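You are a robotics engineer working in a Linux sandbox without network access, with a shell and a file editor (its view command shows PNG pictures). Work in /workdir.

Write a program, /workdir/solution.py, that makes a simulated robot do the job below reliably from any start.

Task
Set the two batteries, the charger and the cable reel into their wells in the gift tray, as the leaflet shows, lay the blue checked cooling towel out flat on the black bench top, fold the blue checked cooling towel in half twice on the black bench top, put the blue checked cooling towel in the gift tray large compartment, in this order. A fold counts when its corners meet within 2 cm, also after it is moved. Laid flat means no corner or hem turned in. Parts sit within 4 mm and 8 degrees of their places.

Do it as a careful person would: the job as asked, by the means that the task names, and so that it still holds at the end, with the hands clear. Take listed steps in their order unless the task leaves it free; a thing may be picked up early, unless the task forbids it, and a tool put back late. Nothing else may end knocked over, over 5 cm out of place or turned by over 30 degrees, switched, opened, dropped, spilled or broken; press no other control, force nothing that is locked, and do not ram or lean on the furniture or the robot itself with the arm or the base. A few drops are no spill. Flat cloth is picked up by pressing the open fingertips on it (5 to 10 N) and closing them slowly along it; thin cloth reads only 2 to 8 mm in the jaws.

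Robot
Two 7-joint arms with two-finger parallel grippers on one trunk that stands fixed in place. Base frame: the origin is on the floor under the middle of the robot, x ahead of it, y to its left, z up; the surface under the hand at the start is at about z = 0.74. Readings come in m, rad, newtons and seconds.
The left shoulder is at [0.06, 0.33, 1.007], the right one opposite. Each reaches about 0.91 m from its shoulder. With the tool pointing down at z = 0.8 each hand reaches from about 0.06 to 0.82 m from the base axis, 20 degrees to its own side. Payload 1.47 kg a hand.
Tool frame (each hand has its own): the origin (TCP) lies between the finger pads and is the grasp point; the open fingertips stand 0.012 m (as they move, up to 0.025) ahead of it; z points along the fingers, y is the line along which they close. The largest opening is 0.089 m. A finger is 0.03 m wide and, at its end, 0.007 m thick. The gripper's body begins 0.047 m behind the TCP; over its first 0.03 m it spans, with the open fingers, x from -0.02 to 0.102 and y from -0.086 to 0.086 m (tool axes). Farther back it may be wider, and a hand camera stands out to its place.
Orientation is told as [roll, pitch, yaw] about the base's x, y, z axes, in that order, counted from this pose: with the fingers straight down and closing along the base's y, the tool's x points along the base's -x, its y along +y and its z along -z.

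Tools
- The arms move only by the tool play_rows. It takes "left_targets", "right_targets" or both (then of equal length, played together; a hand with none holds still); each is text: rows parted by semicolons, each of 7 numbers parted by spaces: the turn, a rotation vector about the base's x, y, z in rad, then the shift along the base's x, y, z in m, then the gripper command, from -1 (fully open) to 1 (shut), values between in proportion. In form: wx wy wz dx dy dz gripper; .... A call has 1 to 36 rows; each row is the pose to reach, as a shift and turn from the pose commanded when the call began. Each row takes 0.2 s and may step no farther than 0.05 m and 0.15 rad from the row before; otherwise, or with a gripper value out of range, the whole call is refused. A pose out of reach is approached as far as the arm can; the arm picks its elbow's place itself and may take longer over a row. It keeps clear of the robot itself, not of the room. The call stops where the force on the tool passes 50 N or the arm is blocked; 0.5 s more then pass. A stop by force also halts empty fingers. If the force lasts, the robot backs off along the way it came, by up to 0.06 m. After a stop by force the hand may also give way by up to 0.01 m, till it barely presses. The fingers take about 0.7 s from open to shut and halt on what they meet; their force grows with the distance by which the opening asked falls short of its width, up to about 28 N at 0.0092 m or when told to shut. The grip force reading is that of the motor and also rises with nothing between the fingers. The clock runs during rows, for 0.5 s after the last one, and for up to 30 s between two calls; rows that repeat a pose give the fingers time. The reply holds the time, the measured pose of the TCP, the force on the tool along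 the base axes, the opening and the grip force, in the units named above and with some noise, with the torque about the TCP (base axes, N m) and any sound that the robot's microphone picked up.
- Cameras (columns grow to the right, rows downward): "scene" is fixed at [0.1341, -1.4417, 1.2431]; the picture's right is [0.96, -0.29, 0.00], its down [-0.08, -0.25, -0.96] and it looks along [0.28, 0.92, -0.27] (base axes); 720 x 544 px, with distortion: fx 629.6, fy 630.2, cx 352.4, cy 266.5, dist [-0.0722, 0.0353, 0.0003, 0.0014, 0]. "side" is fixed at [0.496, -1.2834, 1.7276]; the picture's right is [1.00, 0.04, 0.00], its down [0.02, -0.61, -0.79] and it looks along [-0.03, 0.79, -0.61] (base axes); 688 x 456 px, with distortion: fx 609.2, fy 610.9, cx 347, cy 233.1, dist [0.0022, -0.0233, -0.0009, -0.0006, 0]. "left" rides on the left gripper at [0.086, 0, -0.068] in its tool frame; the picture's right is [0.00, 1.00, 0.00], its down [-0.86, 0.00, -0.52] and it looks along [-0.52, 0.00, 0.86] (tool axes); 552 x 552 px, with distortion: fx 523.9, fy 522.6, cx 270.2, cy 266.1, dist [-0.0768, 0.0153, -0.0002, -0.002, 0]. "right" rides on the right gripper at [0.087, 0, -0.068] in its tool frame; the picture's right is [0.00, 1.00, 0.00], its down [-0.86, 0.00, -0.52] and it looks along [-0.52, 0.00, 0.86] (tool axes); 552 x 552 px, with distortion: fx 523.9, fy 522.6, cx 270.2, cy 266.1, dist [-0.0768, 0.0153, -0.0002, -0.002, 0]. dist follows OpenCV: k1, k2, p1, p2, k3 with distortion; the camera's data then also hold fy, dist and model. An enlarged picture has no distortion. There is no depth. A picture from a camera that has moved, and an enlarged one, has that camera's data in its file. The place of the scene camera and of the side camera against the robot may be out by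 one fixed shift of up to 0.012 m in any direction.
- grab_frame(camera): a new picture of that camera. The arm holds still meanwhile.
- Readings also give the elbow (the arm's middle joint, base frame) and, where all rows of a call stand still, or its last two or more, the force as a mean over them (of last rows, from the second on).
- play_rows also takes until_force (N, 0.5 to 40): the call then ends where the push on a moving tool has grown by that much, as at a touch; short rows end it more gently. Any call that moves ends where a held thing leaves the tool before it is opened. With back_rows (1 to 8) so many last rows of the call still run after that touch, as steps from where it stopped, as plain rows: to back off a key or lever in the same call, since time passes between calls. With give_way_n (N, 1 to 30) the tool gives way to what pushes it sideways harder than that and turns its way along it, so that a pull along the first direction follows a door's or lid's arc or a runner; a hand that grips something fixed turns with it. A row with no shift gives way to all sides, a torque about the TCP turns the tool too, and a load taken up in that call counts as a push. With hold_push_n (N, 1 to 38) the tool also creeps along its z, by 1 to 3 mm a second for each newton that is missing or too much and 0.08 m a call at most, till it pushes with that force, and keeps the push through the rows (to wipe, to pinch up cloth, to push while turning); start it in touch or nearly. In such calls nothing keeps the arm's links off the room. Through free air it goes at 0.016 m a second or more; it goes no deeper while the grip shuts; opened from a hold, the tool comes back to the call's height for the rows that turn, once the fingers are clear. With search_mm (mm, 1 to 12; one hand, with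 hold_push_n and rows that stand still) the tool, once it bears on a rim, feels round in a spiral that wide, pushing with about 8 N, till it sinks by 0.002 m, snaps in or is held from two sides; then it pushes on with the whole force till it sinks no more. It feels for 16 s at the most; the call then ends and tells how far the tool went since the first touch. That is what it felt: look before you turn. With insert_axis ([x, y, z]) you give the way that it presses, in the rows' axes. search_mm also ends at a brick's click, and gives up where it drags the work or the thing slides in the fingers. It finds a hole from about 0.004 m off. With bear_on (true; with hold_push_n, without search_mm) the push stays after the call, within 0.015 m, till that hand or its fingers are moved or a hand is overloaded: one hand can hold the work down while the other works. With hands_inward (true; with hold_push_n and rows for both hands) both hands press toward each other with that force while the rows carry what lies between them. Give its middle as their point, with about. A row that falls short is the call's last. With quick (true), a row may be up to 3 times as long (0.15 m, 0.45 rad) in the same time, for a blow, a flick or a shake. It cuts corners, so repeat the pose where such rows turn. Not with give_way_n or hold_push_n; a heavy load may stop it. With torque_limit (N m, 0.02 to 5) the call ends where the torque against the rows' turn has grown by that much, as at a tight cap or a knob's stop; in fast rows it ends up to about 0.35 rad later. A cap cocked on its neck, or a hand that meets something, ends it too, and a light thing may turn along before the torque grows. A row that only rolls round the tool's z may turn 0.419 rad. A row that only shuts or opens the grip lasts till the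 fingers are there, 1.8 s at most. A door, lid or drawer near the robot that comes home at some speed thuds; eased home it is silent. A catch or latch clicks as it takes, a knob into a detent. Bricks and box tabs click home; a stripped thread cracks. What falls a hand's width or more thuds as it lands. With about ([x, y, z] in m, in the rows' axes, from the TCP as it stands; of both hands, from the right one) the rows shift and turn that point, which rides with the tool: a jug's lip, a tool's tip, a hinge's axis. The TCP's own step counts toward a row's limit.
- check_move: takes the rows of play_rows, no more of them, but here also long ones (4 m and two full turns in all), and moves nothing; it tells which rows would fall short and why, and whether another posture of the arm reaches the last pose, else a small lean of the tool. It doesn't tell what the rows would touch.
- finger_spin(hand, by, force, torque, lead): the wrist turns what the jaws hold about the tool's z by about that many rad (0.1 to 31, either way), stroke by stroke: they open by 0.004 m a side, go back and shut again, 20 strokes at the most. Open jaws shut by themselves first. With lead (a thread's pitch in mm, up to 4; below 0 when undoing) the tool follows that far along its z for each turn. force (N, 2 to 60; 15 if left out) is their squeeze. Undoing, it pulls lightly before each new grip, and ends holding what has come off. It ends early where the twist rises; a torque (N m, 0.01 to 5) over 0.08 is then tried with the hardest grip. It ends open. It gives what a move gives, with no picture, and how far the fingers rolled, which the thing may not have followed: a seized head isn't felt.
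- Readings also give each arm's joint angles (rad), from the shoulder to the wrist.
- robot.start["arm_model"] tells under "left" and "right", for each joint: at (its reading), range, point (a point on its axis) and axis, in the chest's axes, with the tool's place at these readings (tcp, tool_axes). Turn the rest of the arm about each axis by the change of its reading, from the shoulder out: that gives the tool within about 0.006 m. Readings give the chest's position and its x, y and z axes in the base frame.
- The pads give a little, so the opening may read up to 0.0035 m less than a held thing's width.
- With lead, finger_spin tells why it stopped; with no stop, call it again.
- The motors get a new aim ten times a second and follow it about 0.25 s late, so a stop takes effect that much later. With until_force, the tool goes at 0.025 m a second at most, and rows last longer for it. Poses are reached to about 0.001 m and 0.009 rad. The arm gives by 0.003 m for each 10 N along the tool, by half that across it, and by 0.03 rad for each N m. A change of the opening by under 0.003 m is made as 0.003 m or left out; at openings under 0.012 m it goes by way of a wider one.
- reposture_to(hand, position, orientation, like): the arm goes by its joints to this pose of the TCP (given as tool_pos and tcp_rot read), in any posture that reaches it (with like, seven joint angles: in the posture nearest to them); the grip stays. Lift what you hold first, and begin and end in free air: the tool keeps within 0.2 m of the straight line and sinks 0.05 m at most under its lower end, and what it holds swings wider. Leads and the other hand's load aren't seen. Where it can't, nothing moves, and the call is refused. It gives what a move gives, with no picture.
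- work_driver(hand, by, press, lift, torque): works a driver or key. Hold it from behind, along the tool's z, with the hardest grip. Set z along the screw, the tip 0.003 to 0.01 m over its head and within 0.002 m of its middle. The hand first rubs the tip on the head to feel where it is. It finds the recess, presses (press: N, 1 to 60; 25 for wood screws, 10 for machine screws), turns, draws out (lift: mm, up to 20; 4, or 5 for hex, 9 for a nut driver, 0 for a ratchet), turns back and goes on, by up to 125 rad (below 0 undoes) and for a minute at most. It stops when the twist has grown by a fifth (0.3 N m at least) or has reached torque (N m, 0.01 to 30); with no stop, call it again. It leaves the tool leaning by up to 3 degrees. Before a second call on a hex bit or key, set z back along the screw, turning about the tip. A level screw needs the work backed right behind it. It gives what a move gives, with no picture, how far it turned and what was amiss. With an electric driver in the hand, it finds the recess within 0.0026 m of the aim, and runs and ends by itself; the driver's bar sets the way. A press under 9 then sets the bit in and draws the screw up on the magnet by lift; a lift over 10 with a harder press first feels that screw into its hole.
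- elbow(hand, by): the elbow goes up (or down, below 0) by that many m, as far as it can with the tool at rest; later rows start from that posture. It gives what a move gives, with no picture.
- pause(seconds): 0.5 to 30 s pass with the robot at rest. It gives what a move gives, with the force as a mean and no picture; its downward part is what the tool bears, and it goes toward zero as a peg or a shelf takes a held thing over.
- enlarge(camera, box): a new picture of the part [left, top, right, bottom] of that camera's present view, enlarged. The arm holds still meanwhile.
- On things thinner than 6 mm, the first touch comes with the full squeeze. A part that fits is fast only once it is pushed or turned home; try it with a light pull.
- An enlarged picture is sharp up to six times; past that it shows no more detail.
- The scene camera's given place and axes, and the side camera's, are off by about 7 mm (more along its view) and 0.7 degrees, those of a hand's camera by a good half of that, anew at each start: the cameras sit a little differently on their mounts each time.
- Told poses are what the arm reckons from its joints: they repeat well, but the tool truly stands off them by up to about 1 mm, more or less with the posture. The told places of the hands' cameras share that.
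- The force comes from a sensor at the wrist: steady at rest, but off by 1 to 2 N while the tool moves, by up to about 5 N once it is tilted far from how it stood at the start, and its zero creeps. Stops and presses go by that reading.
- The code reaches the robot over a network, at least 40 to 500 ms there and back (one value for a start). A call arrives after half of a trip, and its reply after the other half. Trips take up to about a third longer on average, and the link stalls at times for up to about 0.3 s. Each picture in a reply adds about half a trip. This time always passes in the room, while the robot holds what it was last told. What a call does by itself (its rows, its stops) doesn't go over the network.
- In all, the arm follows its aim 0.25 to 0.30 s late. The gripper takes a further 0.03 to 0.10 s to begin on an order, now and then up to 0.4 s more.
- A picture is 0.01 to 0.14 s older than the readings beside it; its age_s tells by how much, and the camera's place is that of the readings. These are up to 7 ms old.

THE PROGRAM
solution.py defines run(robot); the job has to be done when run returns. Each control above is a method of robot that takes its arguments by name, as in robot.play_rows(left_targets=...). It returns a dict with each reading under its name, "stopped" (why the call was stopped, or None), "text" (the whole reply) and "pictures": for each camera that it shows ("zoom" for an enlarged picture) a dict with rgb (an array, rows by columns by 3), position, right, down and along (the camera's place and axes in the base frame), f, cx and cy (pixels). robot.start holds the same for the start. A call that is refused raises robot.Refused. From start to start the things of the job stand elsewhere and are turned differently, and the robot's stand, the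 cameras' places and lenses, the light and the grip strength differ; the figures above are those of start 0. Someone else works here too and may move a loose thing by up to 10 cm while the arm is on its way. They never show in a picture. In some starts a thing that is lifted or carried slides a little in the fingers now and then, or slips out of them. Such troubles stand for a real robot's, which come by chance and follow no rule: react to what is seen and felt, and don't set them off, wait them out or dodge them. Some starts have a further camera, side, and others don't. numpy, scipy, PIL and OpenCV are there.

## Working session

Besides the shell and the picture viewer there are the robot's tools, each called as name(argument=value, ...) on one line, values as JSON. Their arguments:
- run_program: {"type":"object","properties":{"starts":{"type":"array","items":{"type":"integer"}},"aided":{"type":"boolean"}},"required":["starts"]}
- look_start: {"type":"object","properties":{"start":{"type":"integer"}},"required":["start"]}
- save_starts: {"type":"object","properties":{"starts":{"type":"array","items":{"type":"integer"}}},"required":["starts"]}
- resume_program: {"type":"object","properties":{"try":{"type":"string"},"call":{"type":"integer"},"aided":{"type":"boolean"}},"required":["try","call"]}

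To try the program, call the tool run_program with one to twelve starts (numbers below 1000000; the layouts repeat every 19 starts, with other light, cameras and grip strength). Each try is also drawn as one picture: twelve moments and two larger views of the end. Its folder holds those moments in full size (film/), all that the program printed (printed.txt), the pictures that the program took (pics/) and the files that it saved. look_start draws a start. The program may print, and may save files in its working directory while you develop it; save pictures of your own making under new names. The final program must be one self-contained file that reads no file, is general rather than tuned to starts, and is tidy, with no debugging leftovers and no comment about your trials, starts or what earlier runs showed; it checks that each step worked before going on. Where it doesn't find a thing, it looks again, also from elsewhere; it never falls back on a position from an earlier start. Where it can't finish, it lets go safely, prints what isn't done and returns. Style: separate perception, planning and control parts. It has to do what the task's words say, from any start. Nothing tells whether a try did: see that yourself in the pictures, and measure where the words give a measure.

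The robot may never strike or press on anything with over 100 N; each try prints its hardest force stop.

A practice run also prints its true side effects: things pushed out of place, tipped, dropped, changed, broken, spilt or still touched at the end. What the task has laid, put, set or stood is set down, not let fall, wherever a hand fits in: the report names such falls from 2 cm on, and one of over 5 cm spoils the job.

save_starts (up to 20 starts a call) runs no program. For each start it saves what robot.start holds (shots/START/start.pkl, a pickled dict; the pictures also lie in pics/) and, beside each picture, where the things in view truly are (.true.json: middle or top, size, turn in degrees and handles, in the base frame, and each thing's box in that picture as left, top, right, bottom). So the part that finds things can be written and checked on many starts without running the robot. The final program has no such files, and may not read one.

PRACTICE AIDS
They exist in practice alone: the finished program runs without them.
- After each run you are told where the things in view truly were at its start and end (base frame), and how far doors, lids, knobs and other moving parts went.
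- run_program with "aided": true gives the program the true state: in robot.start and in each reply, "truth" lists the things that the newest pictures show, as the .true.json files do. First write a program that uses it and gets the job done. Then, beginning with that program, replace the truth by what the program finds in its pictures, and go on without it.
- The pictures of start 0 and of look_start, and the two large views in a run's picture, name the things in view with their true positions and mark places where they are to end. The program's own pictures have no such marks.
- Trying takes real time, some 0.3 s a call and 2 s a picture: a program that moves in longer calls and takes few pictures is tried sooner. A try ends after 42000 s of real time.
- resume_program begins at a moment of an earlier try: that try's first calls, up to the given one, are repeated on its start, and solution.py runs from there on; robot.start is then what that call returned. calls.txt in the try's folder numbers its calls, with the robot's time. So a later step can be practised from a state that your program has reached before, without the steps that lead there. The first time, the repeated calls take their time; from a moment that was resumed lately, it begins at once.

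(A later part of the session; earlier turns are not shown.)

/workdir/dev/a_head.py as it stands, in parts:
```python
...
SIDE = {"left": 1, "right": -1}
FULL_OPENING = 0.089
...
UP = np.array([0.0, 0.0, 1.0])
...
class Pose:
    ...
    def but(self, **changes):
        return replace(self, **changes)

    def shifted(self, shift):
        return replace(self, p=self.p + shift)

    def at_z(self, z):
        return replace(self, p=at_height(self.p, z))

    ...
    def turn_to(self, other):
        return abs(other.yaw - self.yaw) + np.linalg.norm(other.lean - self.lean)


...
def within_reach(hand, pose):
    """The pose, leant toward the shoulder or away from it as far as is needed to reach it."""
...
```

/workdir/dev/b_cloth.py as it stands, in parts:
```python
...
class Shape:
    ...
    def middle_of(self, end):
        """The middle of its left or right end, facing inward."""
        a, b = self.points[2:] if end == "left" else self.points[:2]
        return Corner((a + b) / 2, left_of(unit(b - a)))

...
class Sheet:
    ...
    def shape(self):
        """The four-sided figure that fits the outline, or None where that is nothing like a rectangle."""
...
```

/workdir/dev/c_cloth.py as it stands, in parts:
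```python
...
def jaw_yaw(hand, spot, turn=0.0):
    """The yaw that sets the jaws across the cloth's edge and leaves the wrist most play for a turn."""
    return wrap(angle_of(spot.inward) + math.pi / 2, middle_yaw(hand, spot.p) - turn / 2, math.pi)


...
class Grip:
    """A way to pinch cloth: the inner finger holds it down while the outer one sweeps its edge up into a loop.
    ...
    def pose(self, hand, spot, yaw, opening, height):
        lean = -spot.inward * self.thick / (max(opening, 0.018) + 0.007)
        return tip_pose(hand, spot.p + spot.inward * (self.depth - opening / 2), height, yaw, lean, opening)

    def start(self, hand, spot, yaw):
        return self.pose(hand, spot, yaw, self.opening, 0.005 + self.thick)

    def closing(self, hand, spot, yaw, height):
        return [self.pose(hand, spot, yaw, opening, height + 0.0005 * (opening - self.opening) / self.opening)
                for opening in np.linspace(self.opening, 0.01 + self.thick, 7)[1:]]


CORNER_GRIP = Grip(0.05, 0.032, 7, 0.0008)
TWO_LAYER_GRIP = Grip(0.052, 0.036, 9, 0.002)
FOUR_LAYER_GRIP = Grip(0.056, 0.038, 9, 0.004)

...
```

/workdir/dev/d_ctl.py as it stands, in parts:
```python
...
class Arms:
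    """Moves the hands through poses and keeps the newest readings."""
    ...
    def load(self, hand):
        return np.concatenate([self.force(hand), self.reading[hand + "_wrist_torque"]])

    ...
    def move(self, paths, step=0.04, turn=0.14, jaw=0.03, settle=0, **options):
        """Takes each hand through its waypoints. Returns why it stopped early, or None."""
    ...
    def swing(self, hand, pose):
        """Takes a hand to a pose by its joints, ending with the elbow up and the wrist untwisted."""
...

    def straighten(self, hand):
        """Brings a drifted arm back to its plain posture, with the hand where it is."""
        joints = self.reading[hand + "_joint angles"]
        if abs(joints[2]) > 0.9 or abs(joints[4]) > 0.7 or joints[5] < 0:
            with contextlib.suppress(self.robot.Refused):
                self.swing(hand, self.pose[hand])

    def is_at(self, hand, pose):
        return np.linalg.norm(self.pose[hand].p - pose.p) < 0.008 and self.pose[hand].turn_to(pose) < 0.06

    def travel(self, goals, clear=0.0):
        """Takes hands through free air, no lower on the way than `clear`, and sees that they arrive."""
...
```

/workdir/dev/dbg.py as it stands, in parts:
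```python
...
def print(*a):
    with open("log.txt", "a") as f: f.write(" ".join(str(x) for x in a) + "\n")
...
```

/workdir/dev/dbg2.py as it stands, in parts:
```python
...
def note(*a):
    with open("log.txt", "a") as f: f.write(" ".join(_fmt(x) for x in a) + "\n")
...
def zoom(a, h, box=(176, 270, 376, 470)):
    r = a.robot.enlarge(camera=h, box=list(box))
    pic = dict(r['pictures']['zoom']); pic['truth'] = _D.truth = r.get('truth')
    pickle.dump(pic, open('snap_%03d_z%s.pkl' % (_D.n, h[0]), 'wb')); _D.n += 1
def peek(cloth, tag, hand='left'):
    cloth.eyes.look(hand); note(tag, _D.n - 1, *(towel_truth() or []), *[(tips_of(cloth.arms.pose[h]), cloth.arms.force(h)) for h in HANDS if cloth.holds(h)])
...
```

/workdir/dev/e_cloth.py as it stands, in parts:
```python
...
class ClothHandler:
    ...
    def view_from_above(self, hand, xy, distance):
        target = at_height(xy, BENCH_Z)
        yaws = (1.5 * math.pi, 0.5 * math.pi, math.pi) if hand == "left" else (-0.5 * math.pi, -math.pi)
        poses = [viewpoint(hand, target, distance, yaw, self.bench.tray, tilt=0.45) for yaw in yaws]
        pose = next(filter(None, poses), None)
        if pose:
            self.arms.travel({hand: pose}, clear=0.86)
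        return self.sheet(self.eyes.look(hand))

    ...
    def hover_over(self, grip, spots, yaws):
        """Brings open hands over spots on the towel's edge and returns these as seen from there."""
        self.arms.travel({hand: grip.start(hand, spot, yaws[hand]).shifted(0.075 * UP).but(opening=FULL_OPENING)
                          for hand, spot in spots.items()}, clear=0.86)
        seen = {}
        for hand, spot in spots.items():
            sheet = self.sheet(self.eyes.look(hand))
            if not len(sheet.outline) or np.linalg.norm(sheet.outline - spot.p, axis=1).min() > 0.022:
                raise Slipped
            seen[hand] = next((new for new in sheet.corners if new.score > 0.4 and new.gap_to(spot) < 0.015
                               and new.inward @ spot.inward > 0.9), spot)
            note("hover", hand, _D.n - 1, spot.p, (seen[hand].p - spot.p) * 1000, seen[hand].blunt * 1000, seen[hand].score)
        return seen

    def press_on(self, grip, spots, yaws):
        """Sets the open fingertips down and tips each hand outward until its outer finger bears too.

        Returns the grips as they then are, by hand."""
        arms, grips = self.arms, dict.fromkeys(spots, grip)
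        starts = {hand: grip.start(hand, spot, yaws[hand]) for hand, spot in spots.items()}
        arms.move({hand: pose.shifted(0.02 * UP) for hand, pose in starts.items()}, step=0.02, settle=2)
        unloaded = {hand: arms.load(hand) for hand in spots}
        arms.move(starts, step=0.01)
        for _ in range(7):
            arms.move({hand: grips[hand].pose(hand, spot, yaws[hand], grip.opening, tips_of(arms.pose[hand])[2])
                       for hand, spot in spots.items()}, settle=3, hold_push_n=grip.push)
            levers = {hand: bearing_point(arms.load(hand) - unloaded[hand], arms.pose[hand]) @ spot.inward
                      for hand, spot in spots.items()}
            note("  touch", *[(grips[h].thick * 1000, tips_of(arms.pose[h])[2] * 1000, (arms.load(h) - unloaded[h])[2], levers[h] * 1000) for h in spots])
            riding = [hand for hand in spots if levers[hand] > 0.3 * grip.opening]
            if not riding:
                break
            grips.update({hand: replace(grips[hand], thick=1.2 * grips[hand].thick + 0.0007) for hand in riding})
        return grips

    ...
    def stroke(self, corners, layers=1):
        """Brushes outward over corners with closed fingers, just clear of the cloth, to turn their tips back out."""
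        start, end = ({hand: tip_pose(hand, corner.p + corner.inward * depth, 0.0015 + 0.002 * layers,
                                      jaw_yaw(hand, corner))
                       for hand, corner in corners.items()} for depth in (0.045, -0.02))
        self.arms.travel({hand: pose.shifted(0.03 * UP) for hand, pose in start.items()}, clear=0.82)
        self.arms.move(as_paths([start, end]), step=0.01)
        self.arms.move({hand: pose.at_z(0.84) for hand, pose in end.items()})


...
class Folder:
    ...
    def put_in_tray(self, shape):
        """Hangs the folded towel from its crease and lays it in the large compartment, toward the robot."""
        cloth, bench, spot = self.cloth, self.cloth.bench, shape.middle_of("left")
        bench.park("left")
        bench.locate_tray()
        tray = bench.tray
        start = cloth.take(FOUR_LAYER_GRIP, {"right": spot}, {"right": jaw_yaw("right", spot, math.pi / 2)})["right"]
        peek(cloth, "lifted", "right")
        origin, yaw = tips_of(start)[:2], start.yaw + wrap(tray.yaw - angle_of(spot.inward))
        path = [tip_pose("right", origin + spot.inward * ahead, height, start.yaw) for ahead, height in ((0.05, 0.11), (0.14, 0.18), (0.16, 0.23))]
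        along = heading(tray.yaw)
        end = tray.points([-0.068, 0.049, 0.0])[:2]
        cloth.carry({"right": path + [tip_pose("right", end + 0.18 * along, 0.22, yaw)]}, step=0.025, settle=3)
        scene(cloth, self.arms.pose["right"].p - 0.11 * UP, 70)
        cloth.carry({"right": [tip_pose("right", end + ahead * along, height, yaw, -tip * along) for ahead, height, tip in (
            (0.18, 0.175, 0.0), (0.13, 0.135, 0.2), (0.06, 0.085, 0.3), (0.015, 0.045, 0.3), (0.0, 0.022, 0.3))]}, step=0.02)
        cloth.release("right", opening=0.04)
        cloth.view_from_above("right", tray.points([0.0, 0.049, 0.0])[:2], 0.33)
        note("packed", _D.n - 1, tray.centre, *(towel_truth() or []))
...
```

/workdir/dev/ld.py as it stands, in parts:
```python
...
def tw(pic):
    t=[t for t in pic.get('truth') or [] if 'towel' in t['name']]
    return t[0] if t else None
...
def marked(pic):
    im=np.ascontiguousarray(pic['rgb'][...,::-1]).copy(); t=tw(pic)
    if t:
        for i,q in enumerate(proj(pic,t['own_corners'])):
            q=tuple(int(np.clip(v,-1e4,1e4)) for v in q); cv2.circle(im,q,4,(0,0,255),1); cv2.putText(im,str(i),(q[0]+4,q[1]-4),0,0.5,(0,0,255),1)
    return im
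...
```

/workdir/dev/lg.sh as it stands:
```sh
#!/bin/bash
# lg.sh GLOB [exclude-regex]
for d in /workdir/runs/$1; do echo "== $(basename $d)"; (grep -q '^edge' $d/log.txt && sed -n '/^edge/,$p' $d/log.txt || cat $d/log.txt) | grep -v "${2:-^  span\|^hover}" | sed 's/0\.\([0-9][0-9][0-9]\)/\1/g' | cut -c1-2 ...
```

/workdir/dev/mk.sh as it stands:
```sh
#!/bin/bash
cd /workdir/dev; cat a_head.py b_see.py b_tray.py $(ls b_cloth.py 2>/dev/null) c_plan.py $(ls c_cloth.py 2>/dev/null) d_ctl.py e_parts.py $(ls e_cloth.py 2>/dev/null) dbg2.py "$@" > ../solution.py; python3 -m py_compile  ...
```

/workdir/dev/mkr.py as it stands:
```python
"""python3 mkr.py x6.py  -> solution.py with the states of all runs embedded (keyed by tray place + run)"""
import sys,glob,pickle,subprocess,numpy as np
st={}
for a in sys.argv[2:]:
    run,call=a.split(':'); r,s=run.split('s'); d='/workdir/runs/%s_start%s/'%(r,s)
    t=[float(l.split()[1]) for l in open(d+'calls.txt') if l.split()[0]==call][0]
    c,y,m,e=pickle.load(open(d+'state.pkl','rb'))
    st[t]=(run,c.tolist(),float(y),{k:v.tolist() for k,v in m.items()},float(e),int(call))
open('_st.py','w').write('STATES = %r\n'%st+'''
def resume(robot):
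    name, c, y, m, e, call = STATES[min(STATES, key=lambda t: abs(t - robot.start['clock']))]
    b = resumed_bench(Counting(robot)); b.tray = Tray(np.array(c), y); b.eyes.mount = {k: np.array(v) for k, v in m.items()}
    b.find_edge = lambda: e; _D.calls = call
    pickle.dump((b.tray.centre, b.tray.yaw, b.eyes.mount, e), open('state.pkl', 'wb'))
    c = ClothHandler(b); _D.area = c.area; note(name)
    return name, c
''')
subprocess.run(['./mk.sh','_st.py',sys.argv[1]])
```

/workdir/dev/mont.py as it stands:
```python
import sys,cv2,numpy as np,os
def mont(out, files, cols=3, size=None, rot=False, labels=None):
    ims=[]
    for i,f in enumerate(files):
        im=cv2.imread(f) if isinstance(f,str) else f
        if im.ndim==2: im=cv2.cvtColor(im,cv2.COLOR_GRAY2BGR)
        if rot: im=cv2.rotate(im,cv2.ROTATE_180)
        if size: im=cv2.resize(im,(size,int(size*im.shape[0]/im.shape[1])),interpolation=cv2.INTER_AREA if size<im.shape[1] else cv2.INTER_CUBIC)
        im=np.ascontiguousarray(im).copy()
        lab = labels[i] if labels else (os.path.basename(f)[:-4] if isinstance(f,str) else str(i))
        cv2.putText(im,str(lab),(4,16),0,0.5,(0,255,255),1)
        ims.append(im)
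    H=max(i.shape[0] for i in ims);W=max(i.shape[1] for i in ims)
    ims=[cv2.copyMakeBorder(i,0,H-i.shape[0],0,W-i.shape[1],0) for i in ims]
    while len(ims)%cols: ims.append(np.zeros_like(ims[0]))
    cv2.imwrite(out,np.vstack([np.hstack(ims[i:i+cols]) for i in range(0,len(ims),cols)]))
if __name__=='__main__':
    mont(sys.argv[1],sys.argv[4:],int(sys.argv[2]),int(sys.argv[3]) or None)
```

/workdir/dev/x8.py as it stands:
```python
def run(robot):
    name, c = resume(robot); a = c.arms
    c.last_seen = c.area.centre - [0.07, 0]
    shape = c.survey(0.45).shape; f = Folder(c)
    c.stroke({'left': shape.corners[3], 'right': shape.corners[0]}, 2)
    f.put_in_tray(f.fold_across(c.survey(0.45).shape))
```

View /workdir/v/a.jpg

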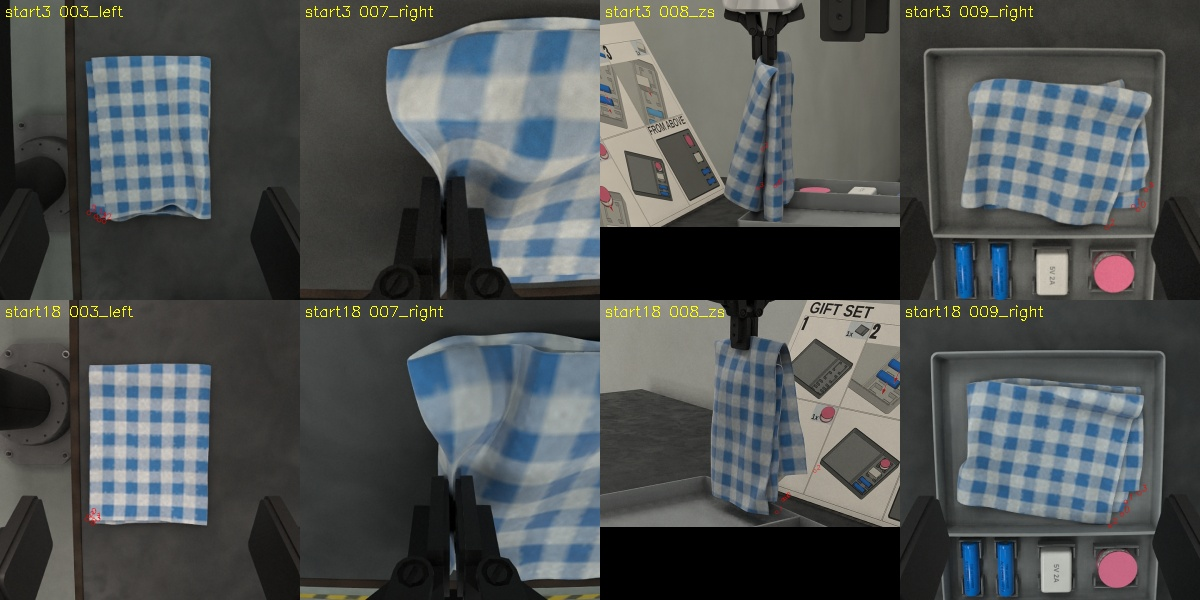

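```bash
cd /workdir/dev
python3 - <<'E'
s=open('e_cloth.py').read()
s=s.replace('''Hangs the folded towel from its crease and''','''Hangs the folded towel from its open end and''').replace('''self.cloth.bench, shape.middle_of("left")''','''self.cloth.bench, shape.middle_of("right")''')
s=s.replace('''jaw_yaw("right", spot, math.pi / 2)''','''jaw_yaw("right", spot, -math.pi / 2)''')
open('e_cloth.py','w').write(s)
s=open('dbg2.py').read()
s+='''_tr0 = Arms.travel
def _travel(s, goals, clear=0.0):
    j0 = {h: s.reading[h + '_joint angles'] for h in goals}
    r = _tr0(s, goals, clear)
    for h in goals:
        j = s.reading[h + '_joint angles']
        if JOINTS and (abs(j[2]) > 0.7 or abs(j[4]) > 0.7): note('J', h, s.pose[h].p, s.pose[h].yaw, np.round(j0[h][:6], 1), np.round(j[:6], 1))
    return r
Arms.travel = _travel
JOINTS = False
'''
open('dbg2.py','w').write(s)
E
echo "JOINTS = True" >> x8.py; python3 mkr.py x8.py 029s3:209 029s18:243
```

```text
(no output)
```

resume_program(try="029_start3", call=209, aided=true)

```text
start 3: the program ran to its end; ended at 555 s after 49 calls; force stops 0; side effects: none; picture: runs/038_start3/film.png
truly, at the start (base frame, m): gift battery middle [0.286, -0.175, 0.749], turned 32.0 degrees; gift battery middle [0.322, -0.037, 0.749], turned 176.0 degrees; charger middle [0.314, -0.354, 0.751], turned 91.0 degrees; cable reel middle [0.31, 0.077, 0.749], turned -21.0 degrees; blue checked cooling towel middle [0.591, 0.446, 0.757], its own corners [[0.529, 0.506, 0.741], [0.492, 0.44, 0.741], [0.719, 0.453, 0.742], [0.753, 0.472, 0.741]], 29% lying open; black bench top top [0.62, 0.13, 0.74], turned 90.0 degrees; gift tray large compartment top [0.51, -0.141, 0.744], turned -90.0 degrees; gift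 tray middle [0.51, -0.19, 0.755], turned -90.0 degrees; leaflet middle [0.849, -0.127, 0.873], turned -93.0 degrees
truly, at the end (base frame, m): gift battery middle [0.458, -0.289, 0.754], turned 0.0 degrees; gift battery middle [0.416, -0.288, 0.754], turned 0.0 degrees; charger middle [0.519, -0.288, 0.755], turned -90.0 degrees; cable reel middle [0.59, -0.289, 0.753], turned -55.0 degrees; blue checked cooling towel middle [0.515, -0.144, 0.748], its own corners [[0.436, -0.064, 0.745], [0.433, -0.071, 0.745], [0.411, -0.09, 0.758], [0.42, -0.08, 0.753]], 27% lying open; black bench top top [0.62, 0.13, 0.74], turned 90.0 degrees; gift tray large compartment top [0.51, -0.14, 0.744], turned -90.0 degrees; gift tray middle [0.51, -0.189, 0.755], turned -90.0 degrees; leaflet middle [0.849, -0.127, 0.873], turned -93.0 degrees
```

resume_program(try="029_start18", call=243, aided=true)

```text
start 18: the program ran to its end; ended at 668 s after 49 calls; force stops 0; side effects: none; picture: runs/039_start18/film.png
truly, at the start (base frame, m): gift battery middle [0.581, -0.198, 0.749], turned -75.0 degrees; gift battery middle [0.354, -0.401, 0.749], turned 2.0 degrees; charger middle [0.384, -0.48, 0.751], turned 60.0 degrees; cable reel middle [0.451, -0.26, 0.749], turned 124.0 degrees; blue checked cooling towel middle [0.544, 0.193, 0.755], its own corners [[0.497, 0.253, 0.741], [0.434, 0.2, 0.741], [0.674, 0.188, 0.741], [0.699, 0.255, 0.741]], 31% lying open; black bench top top [0.67, -0.17, 0.74], turned 90.0 degrees; gift tray large compartment top [0.56, -0.441, 0.744], turned -90.0 degrees; gift tray middle [0.56, -0.49, 0.755], turned -90.0 degrees
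truly, at the end (base frame, m): gift battery middle [0.465, -0.589, 0.754], turned 0.0 degrees; gift battery middle [0.506, -0.589, 0.754], turned 0.0 degrees; charger middle [0.566, -0.59, 0.755], turned -90.0 degrees; cable reel middle [0.639, -0.589, 0.753], turned 124.0 degrees; blue checked cooling towel middle [0.563, -0.449, 0.748], its own corners [[0.488, -0.37, 0.746], [0.484, -0.375, 0.745], [0.466, -0.371, 0.749], [0.464, -0.376, 0.749]], 27% lying open; black bench top top [0.67, -0.17, 0.74], turned 90.0 degrees; gift tray large compartment top [0.559, -0.441, 0.744], turned -90.0 degrees; gift tray middle [0.559, -0.49, 0.755], turned -90.0 degrees; leaflet middle [0.878, -0.497, 0.873], turned -86.0 degrees
```

```bash
cd /workdir/dev; ./lg.sh '03[89]_*' '^hover\|^<\|^survey [01]\|SHORT'; python3 ld.py 4 300 '/workdir/runs/03[89]_*/snap_00[3789]*'
```

```text
== 038_start3
029s3
J left [373 285 1.089] 4.718 [-0.9 -1.   0.9  2.2  0.2  1.6] [-0.9 -0.9  0.9  2.2  0.2  1.6]
J left [358 278 1.089] 4.713 [-0.9 -0.5  0.3  2.9  0.2  0.8] [-1.  -1.1  0.9  2.2  0.3  1.6]
  touch (2.000 970 9.630 12.963)
pinched 7.200
J left [361 167 0.99 ] 4.720 [-1.  -0.   1.7  2.4 -0.3  1. ] [-1.5  0.3  2.3  2.2 -0.5  1.6]
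survey 3 call 233 264 ([148. 200. 152. 209.] 3 (10 0 3 4)) [[288,093,741],[297,0.09,742],[312,091,762],[301,0.09,753]] 250
J left [0.38 0.45 1.05] 3.140 [-1.5  0.3  2.3  2.2 -0.5  1.6] [-1.7  1.4  2.3  2.1 -1.   2.1]
J right [363 091 845] 065 [-0.5 -0.7  0.7  2.4  0.5  0.8] [ 0.1  0.4  0.9  2.1 -0.4  0.8]
  touch (4.000 1.806 7.690 -41.931)
pinched 6.400
lifted 7 [[289,098,752],[0.3,099,753],[307,112,779],[299,104,766]] 230 ([361 114 015] [-0.2  0.1  0. ])
packed 9 [ 0.51  -189] [[436,-064,745],[433,-071,745],[411,-0.09,758],[0.42,-0.08,753]] 270
== 039_start18
029s18
J left [421 023 1.089] 4.713 [-1.5 -1.3  1.   1.2  0.9  2.2] [-1.5 -1.3  1.   1.2  0.9  2.2]
J left [366 179 799] 3.934 [-1.5 -1.3  1.   1.2  0.9  2.2] [-1.1 -1.5  1.4  2.6  1.5  1.6]
J right [ 368 -155  0.8  ] -3.927 [-1.  -0.6  0.5  2.2  0.3  1.4] [-1.  -0.8  1.5  2.6  1.1  1. ]
J left [408 003 1.09 ] 4.712 [-1.  -1.6  1.5  2.6  1.5  1.6] [-1.5 -1.3  1.   1.2  0.9  2.2]
J left [408 202 844] 3.136 [-1.5 -1.3  1.   1.2  0.9  2.2] [-1.2 -1.3  1.4  2.5  1.3  1.5]
  touch (2.000 1.169 7.900 -3.325)
pinched 6.800
J left [ 408 -103  989] 4.710 [-1.5 -1.4  1.6  1.2  1.1  1.8] [-1.6 -1.3  1.4  1.   1.   2.1]
survey 3 call 267 262 ([150. 202. 148. 203.] 1 (6 0 2 0)) [[335,-178,742],[341,-185,741],[334,-181,749],[341,-185,751]] 260
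J right [ 407 -179  847] -3.122 [-0.9 -0.3  0.4  2.2  0.5  0.8] [-0.8 -0.3  1.2  2.5  0.5  0.7]
  touch (4.000 1.797 1330 -19.405)
pinched 6.800
lifted 7 [[337,-168,756],[347,-177,754],[334,-166,774],[339,-166,772]] 240 ([ 406 -156  017] [ 0.   0.4 -0.7])
J right [ 557 -0.46   969] -1.569 [-1.5 -0.1  1.2  2.6  0.6  0.4] [-1.4  0.6  1.2  1.7 -0.1  1.3]
packed 9 [ 558 -491] [[488,-0.37,746],[484,-375,745],[466,-371,749],[464,-376,749]] 270
```

View /workdir/v/a.jpg

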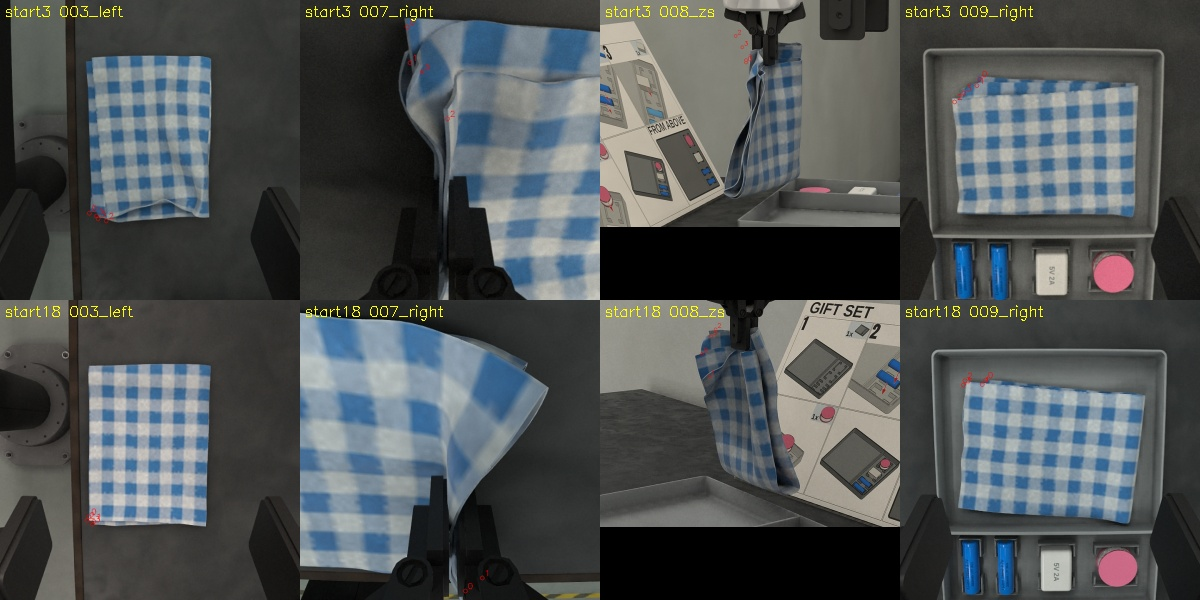

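```bash
cd /workdir/dev
python3 - <<'E'
s=open('e_cloth.py').read()
s=s.replace('''            riding = [hand for hand in spots if levers[hand] > 0.3 * grip.opening]
            if not riding:
                break
            grips.update({hand: replace(grips[hand], thick=1.2 * grips[hand].thick + 0.0007) for hand in riding})
''','''            uneven = [hand for hand in spots if not -0.002 < levers[hand] < 0.016]
            if not uneven:
                break
            grips.update({hand: grips[hand].levelled(levers[hand]) for hand in uneven})
''').replace("tips each hand outward until its outer finger bears too.","tips each hand until both its fingers bear.")
s=s.replace('''        self.arms.travel({hand: grip.start(hand, spot, yaws[hand]).shifted(0.075 * UP).but(opening=FULL_OPENING)
                          for hand, spot in spots.items()}, clear=0.86)''','''        self.arms.approach({hand: grip.start(hand, spot, yaws[hand]).shifted(0.075 * UP).but(opening=FULL_OPENING)
                            for hand, spot in spots.items()})''')
s=s.replace('''self.arms.travel({hand: pose.shifted(0.03 * UP) for hand, pose in start.items()}, clear=0.82)''','''self.arms.approach({hand: pose.shifted(0.03 * UP) for hand, pose in start.items()})''')
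s=s.replace('''        yaws = (1.5 * math.pi, 0.5 * math.pi, math.pi) if hand == "left" else (-0.5 * math.pi, -math.pi)
''','''        yaws = SIDE[hand] * math.pi * np.array([0.5, 1.5, 1.0])
''').replace("self.arms.travel({hand: pose}, clear=0.86)","self.arms.approach({hand: pose})")
s=s.replace('''        peek(cloth, "lifted", "right")
''','''        zoom(self.arms, "right", (76, 130, 476, 530))
''')
open('e_cloth.py','w').write(s)
s=open('c_cloth.py').read()
s=s.replace('''    def closing(self''','''    def levelled(self, lever):
        """The grip tipped toward the finger that bears less, given how far inward of their middle the load acts."""
        return replace(self, thick=self.thick + (0.0006 + 0.1 * self.thick) * np.clip((lever - 0.007) / 0.02, -1, 1))

    def closing(self''').replace("FOUR_LAYER_GRIP = Grip(0.056, 0.038, 9, 0.004)","FOUR_LAYER_GRIP = Grip(0.056, 0.038, 9, 0.003)").replace("TWO_LAYER_GRIP = Grip(0.052, 0.036, 9, 0.002)","TWO_LAYER_GRIP = Grip(0.052, 0.036, 9, 0.0018)")
open('c_cloth.py','w').write(s)
s=open('d_ctl.py').read()
i=s.index('    def straighten'); j=s.index('    def is_at')
s=s[:i]+'''    def is_twisted(self, hand):
        joints = self.reading[hand + "_joint angles"]
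        return abs(joints[2]) > 0.9 or abs(joints[4]) > 0.7 or joints[5] < 0

    def straighten(self, hand):
        """Brings a drifted arm back to its plain posture, with the hand where it is."""
        if self.is_twisted(hand):
            with contextlib.suppress(self.robot.Refused):
                self.swing(hand, self.pose[hand])

    def approach(self, goals):
        """Takes empty hands to their goals; long ways are made by the joints, so that the arms arrive untwisted."""
        for hand, goal in goals.items():
            now = self.pose[hand]
            if self.is_twisted(hand) or np.linalg.norm((goal.p - now.p)[:2]) > 0.15 or now.turn_to(goal) > 1.7:
                self.move({hand: within_reach(hand, now.at_z(max(now.p[2], 0.9)))})
                with contextlib.suppress(self.robot.Refused):
                    self.swing(hand, within_reach(hand, goal.at_z(max(goal.p[2], 0.92))))
        return self.travel(goals, clear=0.83)

'''+s[j:]
open('d_ctl.py','w').write(s)
E
python3 mkr.py x8.py 029s3:209 029s18:243
```

```text
(no output)
```

resume_program(try="029_start3", call=209, aided=true)

```text
start 3: the program ran to its end; ended at 575 s after 62 calls; force stops 0; side effects: none; picture: runs/040_start3/film.png
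truly, at the start (base frame, m): gift battery middle [0.286, -0.175, 0.749], turned 32.0 degrees; gift battery middle [0.322, -0.037, 0.749], turned 176.0 degrees; charger middle [0.314, -0.354, 0.751], turned 91.0 degrees; cable reel middle [0.31, 0.077, 0.749], turned -21.0 degrees; blue checked cooling towel middle [0.591, 0.446, 0.757], its own corners [[0.529, 0.506, 0.741], [0.492, 0.44, 0.741], [0.719, 0.453, 0.742], [0.753, 0.472, 0.741]], 29% lying open; black bench top top [0.62, 0.13, 0.74], turned 90.0 degrees; gift tray large compartment top [0.51, -0.141, 0.744], turned -90.0 degrees; gift tray middle [0.51, -0.19, 0.755], turned -90.0 degrees; leaflet middle [0.849, -0.127, 0.873], turned -93.0 degrees
truly, at the end (base frame, m): gift battery middle [0.458, -0.289, 0.754], turned 0.0 degrees; gift battery middle [0.416, -0.288, 0.754], turned 0.0 degrees; charger middle [0.519, -0.288, 0.755], turned -90.0 degrees; cable reel middle [0.59, -0.289, 0.753], turned -55.0 degrees; blue checked cooling towel middle [0.522, -0.156, 0.755], its own corners [[0.42, -0.126, 0.745], [0.578, -0.137, 0.747], [0.415, -0.088, 0.766], [0.424, -0.081, 0.753]], 25% lying open; black bench top top [0.62, 0.13, 0.74], turned 90.0 degrees; gift tray large compartment top [0.51, -0.14, 0.744], turned -90.0 degrees; gift tray middle [0.51, -0.189, 0.755], turned -90.0 degrees; leaflet middle [0.849, -0.127, 0.873], turned -93.0 degrees
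```

resume_program(try="029_start18", call=243, aided=true)

```text
start 18: the program ran to its end; ended at 696 s after 65 calls; force stops 0; side effects: none; picture: runs/041_start18/film.png
truly, at the start (base frame, m): gift battery middle [0.581, -0.198, 0.749], turned -75.0 degrees; gift battery middle [0.354, -0.401, 0.749], turned 2.0 degrees; charger middle [0.384, -0.48, 0.751], turned 60.0 degrees; cable reel middle [0.451, -0.26, 0.749], turned 124.0 degrees; blue checked cooling towel middle [0.544, 0.193, 0.755], its own corners [[0.497, 0.253, 0.741], [0.434, 0.2, 0.741], [0.674, 0.188, 0.741], [0.699, 0.255, 0.741]], 31% lying open; black bench top top [0.67, -0.17, 0.74], turned 90.0 degrees; gift tray large compartment top [0.56, -0.441, 0.744], turned -90.0 degrees; gift tray middle [0.56, -0.49, 0.755], turned -90.0 degrees
truly, at the end (base frame, m): gift battery middle [0.465, -0.589, 0.754], turned 0.0 degrees; gift battery middle [0.506, -0.589, 0.754], turned 0.0 degrees; charger middle [0.566, -0.59, 0.755], turned -90.0 degrees; cable reel middle [0.639, -0.589, 0.753], turned 124.0 degrees; blue checked cooling towel middle [0.571, -0.452, 0.756], its own corners [[0.478, -0.379, 0.745], [0.611, -0.505, 0.745], [0.46, -0.373, 0.749], [0.459, -0.378, 0.748]], 26% lying open; black bench top top [0.67, -0.17, 0.74], turned 90.0 degrees; gift tray large compartment top [0.559, -0.441, 0.744], turned -90.0 degrees; gift tray middle [0.559, -0.49, 0.755], turned -90.0 degrees; leaflet middle [0.878, -0.497, 0.873], turned -86.0 degrees
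```

```bash
cd /workdir/dev; ./lg.sh '04[01]_*' '^hover\|^<\|^survey [01]'; python3 ld.py 3 300 '/workdir/runs/04[01]_*/snap_00[789]*'
```

```text
== 040_start3
029s3
J left [314 448 799] 3.958 [-1.1 -0.8  0.6  2.7  0.4  1.1] [-1.2 -0.4  0.8  2.9  0.5  0.6]
  touch (1.800 970 9.400 6.722)
pinched 7.600
survey 3 call 245 260 ([147. 198. 153. 206.] 2 (7 0 3 4)) [[289,091,741],[297,088,742],[0.31,0.09,759],[0.3,091,754]] 260
  touch (3.000 1.897 8.130 -21.106)
  touch (2.100 1.995 8.200 7.620)
pinched 4.400
J right [ 511 -157  0.97 ] -1.575 [ 0.9 -0.1 -0.4  2.6 -0.4  0.4] [ 1.  -0.  -0.8  2.1  0.5  1. ]
packed 9 [ 0.51  -188] [[0.42,-126,745],[578,-137,747],[415,-088,766],[424,-081,753]] 250
== 041_start18
029s18
  touch (1.800 1.168 8.420 -8.483)
  touch (1.196 1.166 8.850 11.787)
pinched 6.800
survey 3 call 280 259 ([149. 200. 149. 200.] 1 (6 0 3 0)) [[334,-178,742],[341,-185,741],[335,-0.18,749],[341,-185,751]] 260
  touch (3.000 1.895 9.410 -338)
pinched 4.700
packed 9 [ 558 -491] [[478,-379,745],[611,-505,745],[0.46,-373,749],[459,-378,748]] 260
```

View /workdir/v/a.jpg

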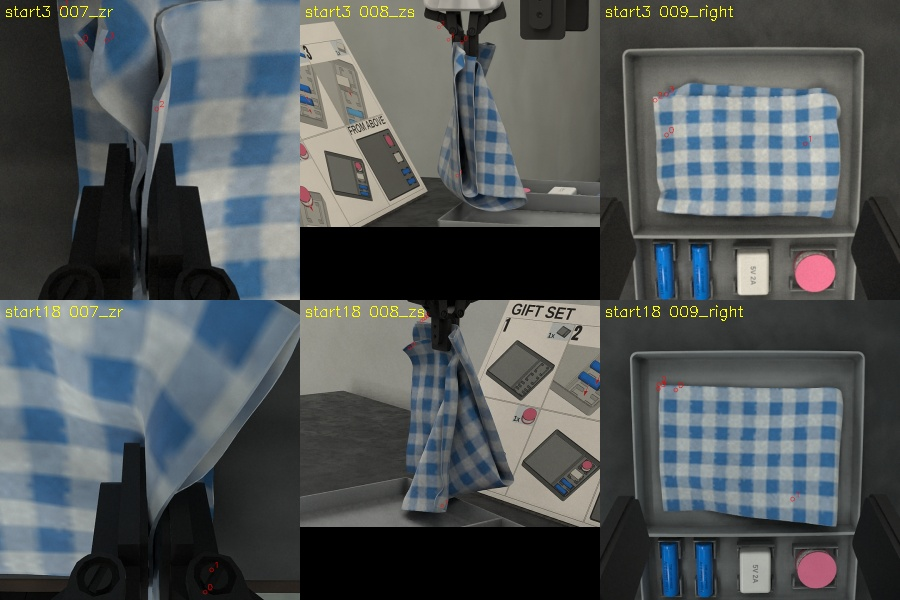

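```bash
cd /workdir/dev
python3 - <<'E'
from env import *
for r in ('038_start3','039_start18','040_start3','041_start18'):
    p=load(glob.glob('/workdir/runs/%s/snap_008*'%r)[0]); t=tw(p); print(r,(np.array(t['own_corners'])*1000).astype(int).tolist(),t['top_z'],t['centre'],t['corners'])
ims=[marked(load(glob.glob('/workdir/runs/%s/snap_008*'%r)[0])) for r in ('038_start3','039_start18')]
mont('/workdir/v/a.jpg',ims,2,650)
E
ls -la --time-style=full-iso ../runs/04[01]_*/log.txt ../runs/039*/log.txt | cut -c30-
```

```text
038_start3 [[607, -65, 951], [609, -72, 953], [626, -85, 982], [615, -77, 969]] 0.988 [0.622, -0.145, 0.879] [[0.594, -0.217, 0.804], [0.618, -0.226, 0.791], [0.667, -0.085, 0.797], [0.607, -0.065, 0.951]]
039_start18 [[639, -380, 946], [620, -425, 924], [668, -370, 975], [657, -375, 967]] 0.989 [0.671, -0.449, 0.879] [[0.657, -0.531, 0.805], [0.685, -0.537, 0.801], [0.709, -0.392, 0.79], [0.639, -0.38, 0.946]]
040_start3 [[595, -98, 974], [610, -123, 794], [623, -89, 993], [609, -84, 978]] 0.993 [0.624, -0.15, 0.875] [[0.538, -0.138, 0.782], [0.612, -0.214, 0.985], [0.686, -0.216, 0.807], [0.616, -0.073, 0.938]]
041_start18 [[644, -386, 956], [612, -501, 783], [677, -371, 990], [670, -376, 988]] 0.993 [0.672, -0.447, 0.872] [[0.626, -0.413, 0.754], [0.612, -0.501, 0.783], [0.719, -0.521, 0.804], [0.677, -0.371, 0.99]]
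 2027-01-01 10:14:10.029962175 +0000 ../runs/039_start18/log.txt
 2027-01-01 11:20:44.154130641 +0000 ../runs/040_start3/log.txt
 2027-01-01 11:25:49.378143514 +0000 ../runs/041_start18/log.txt
```

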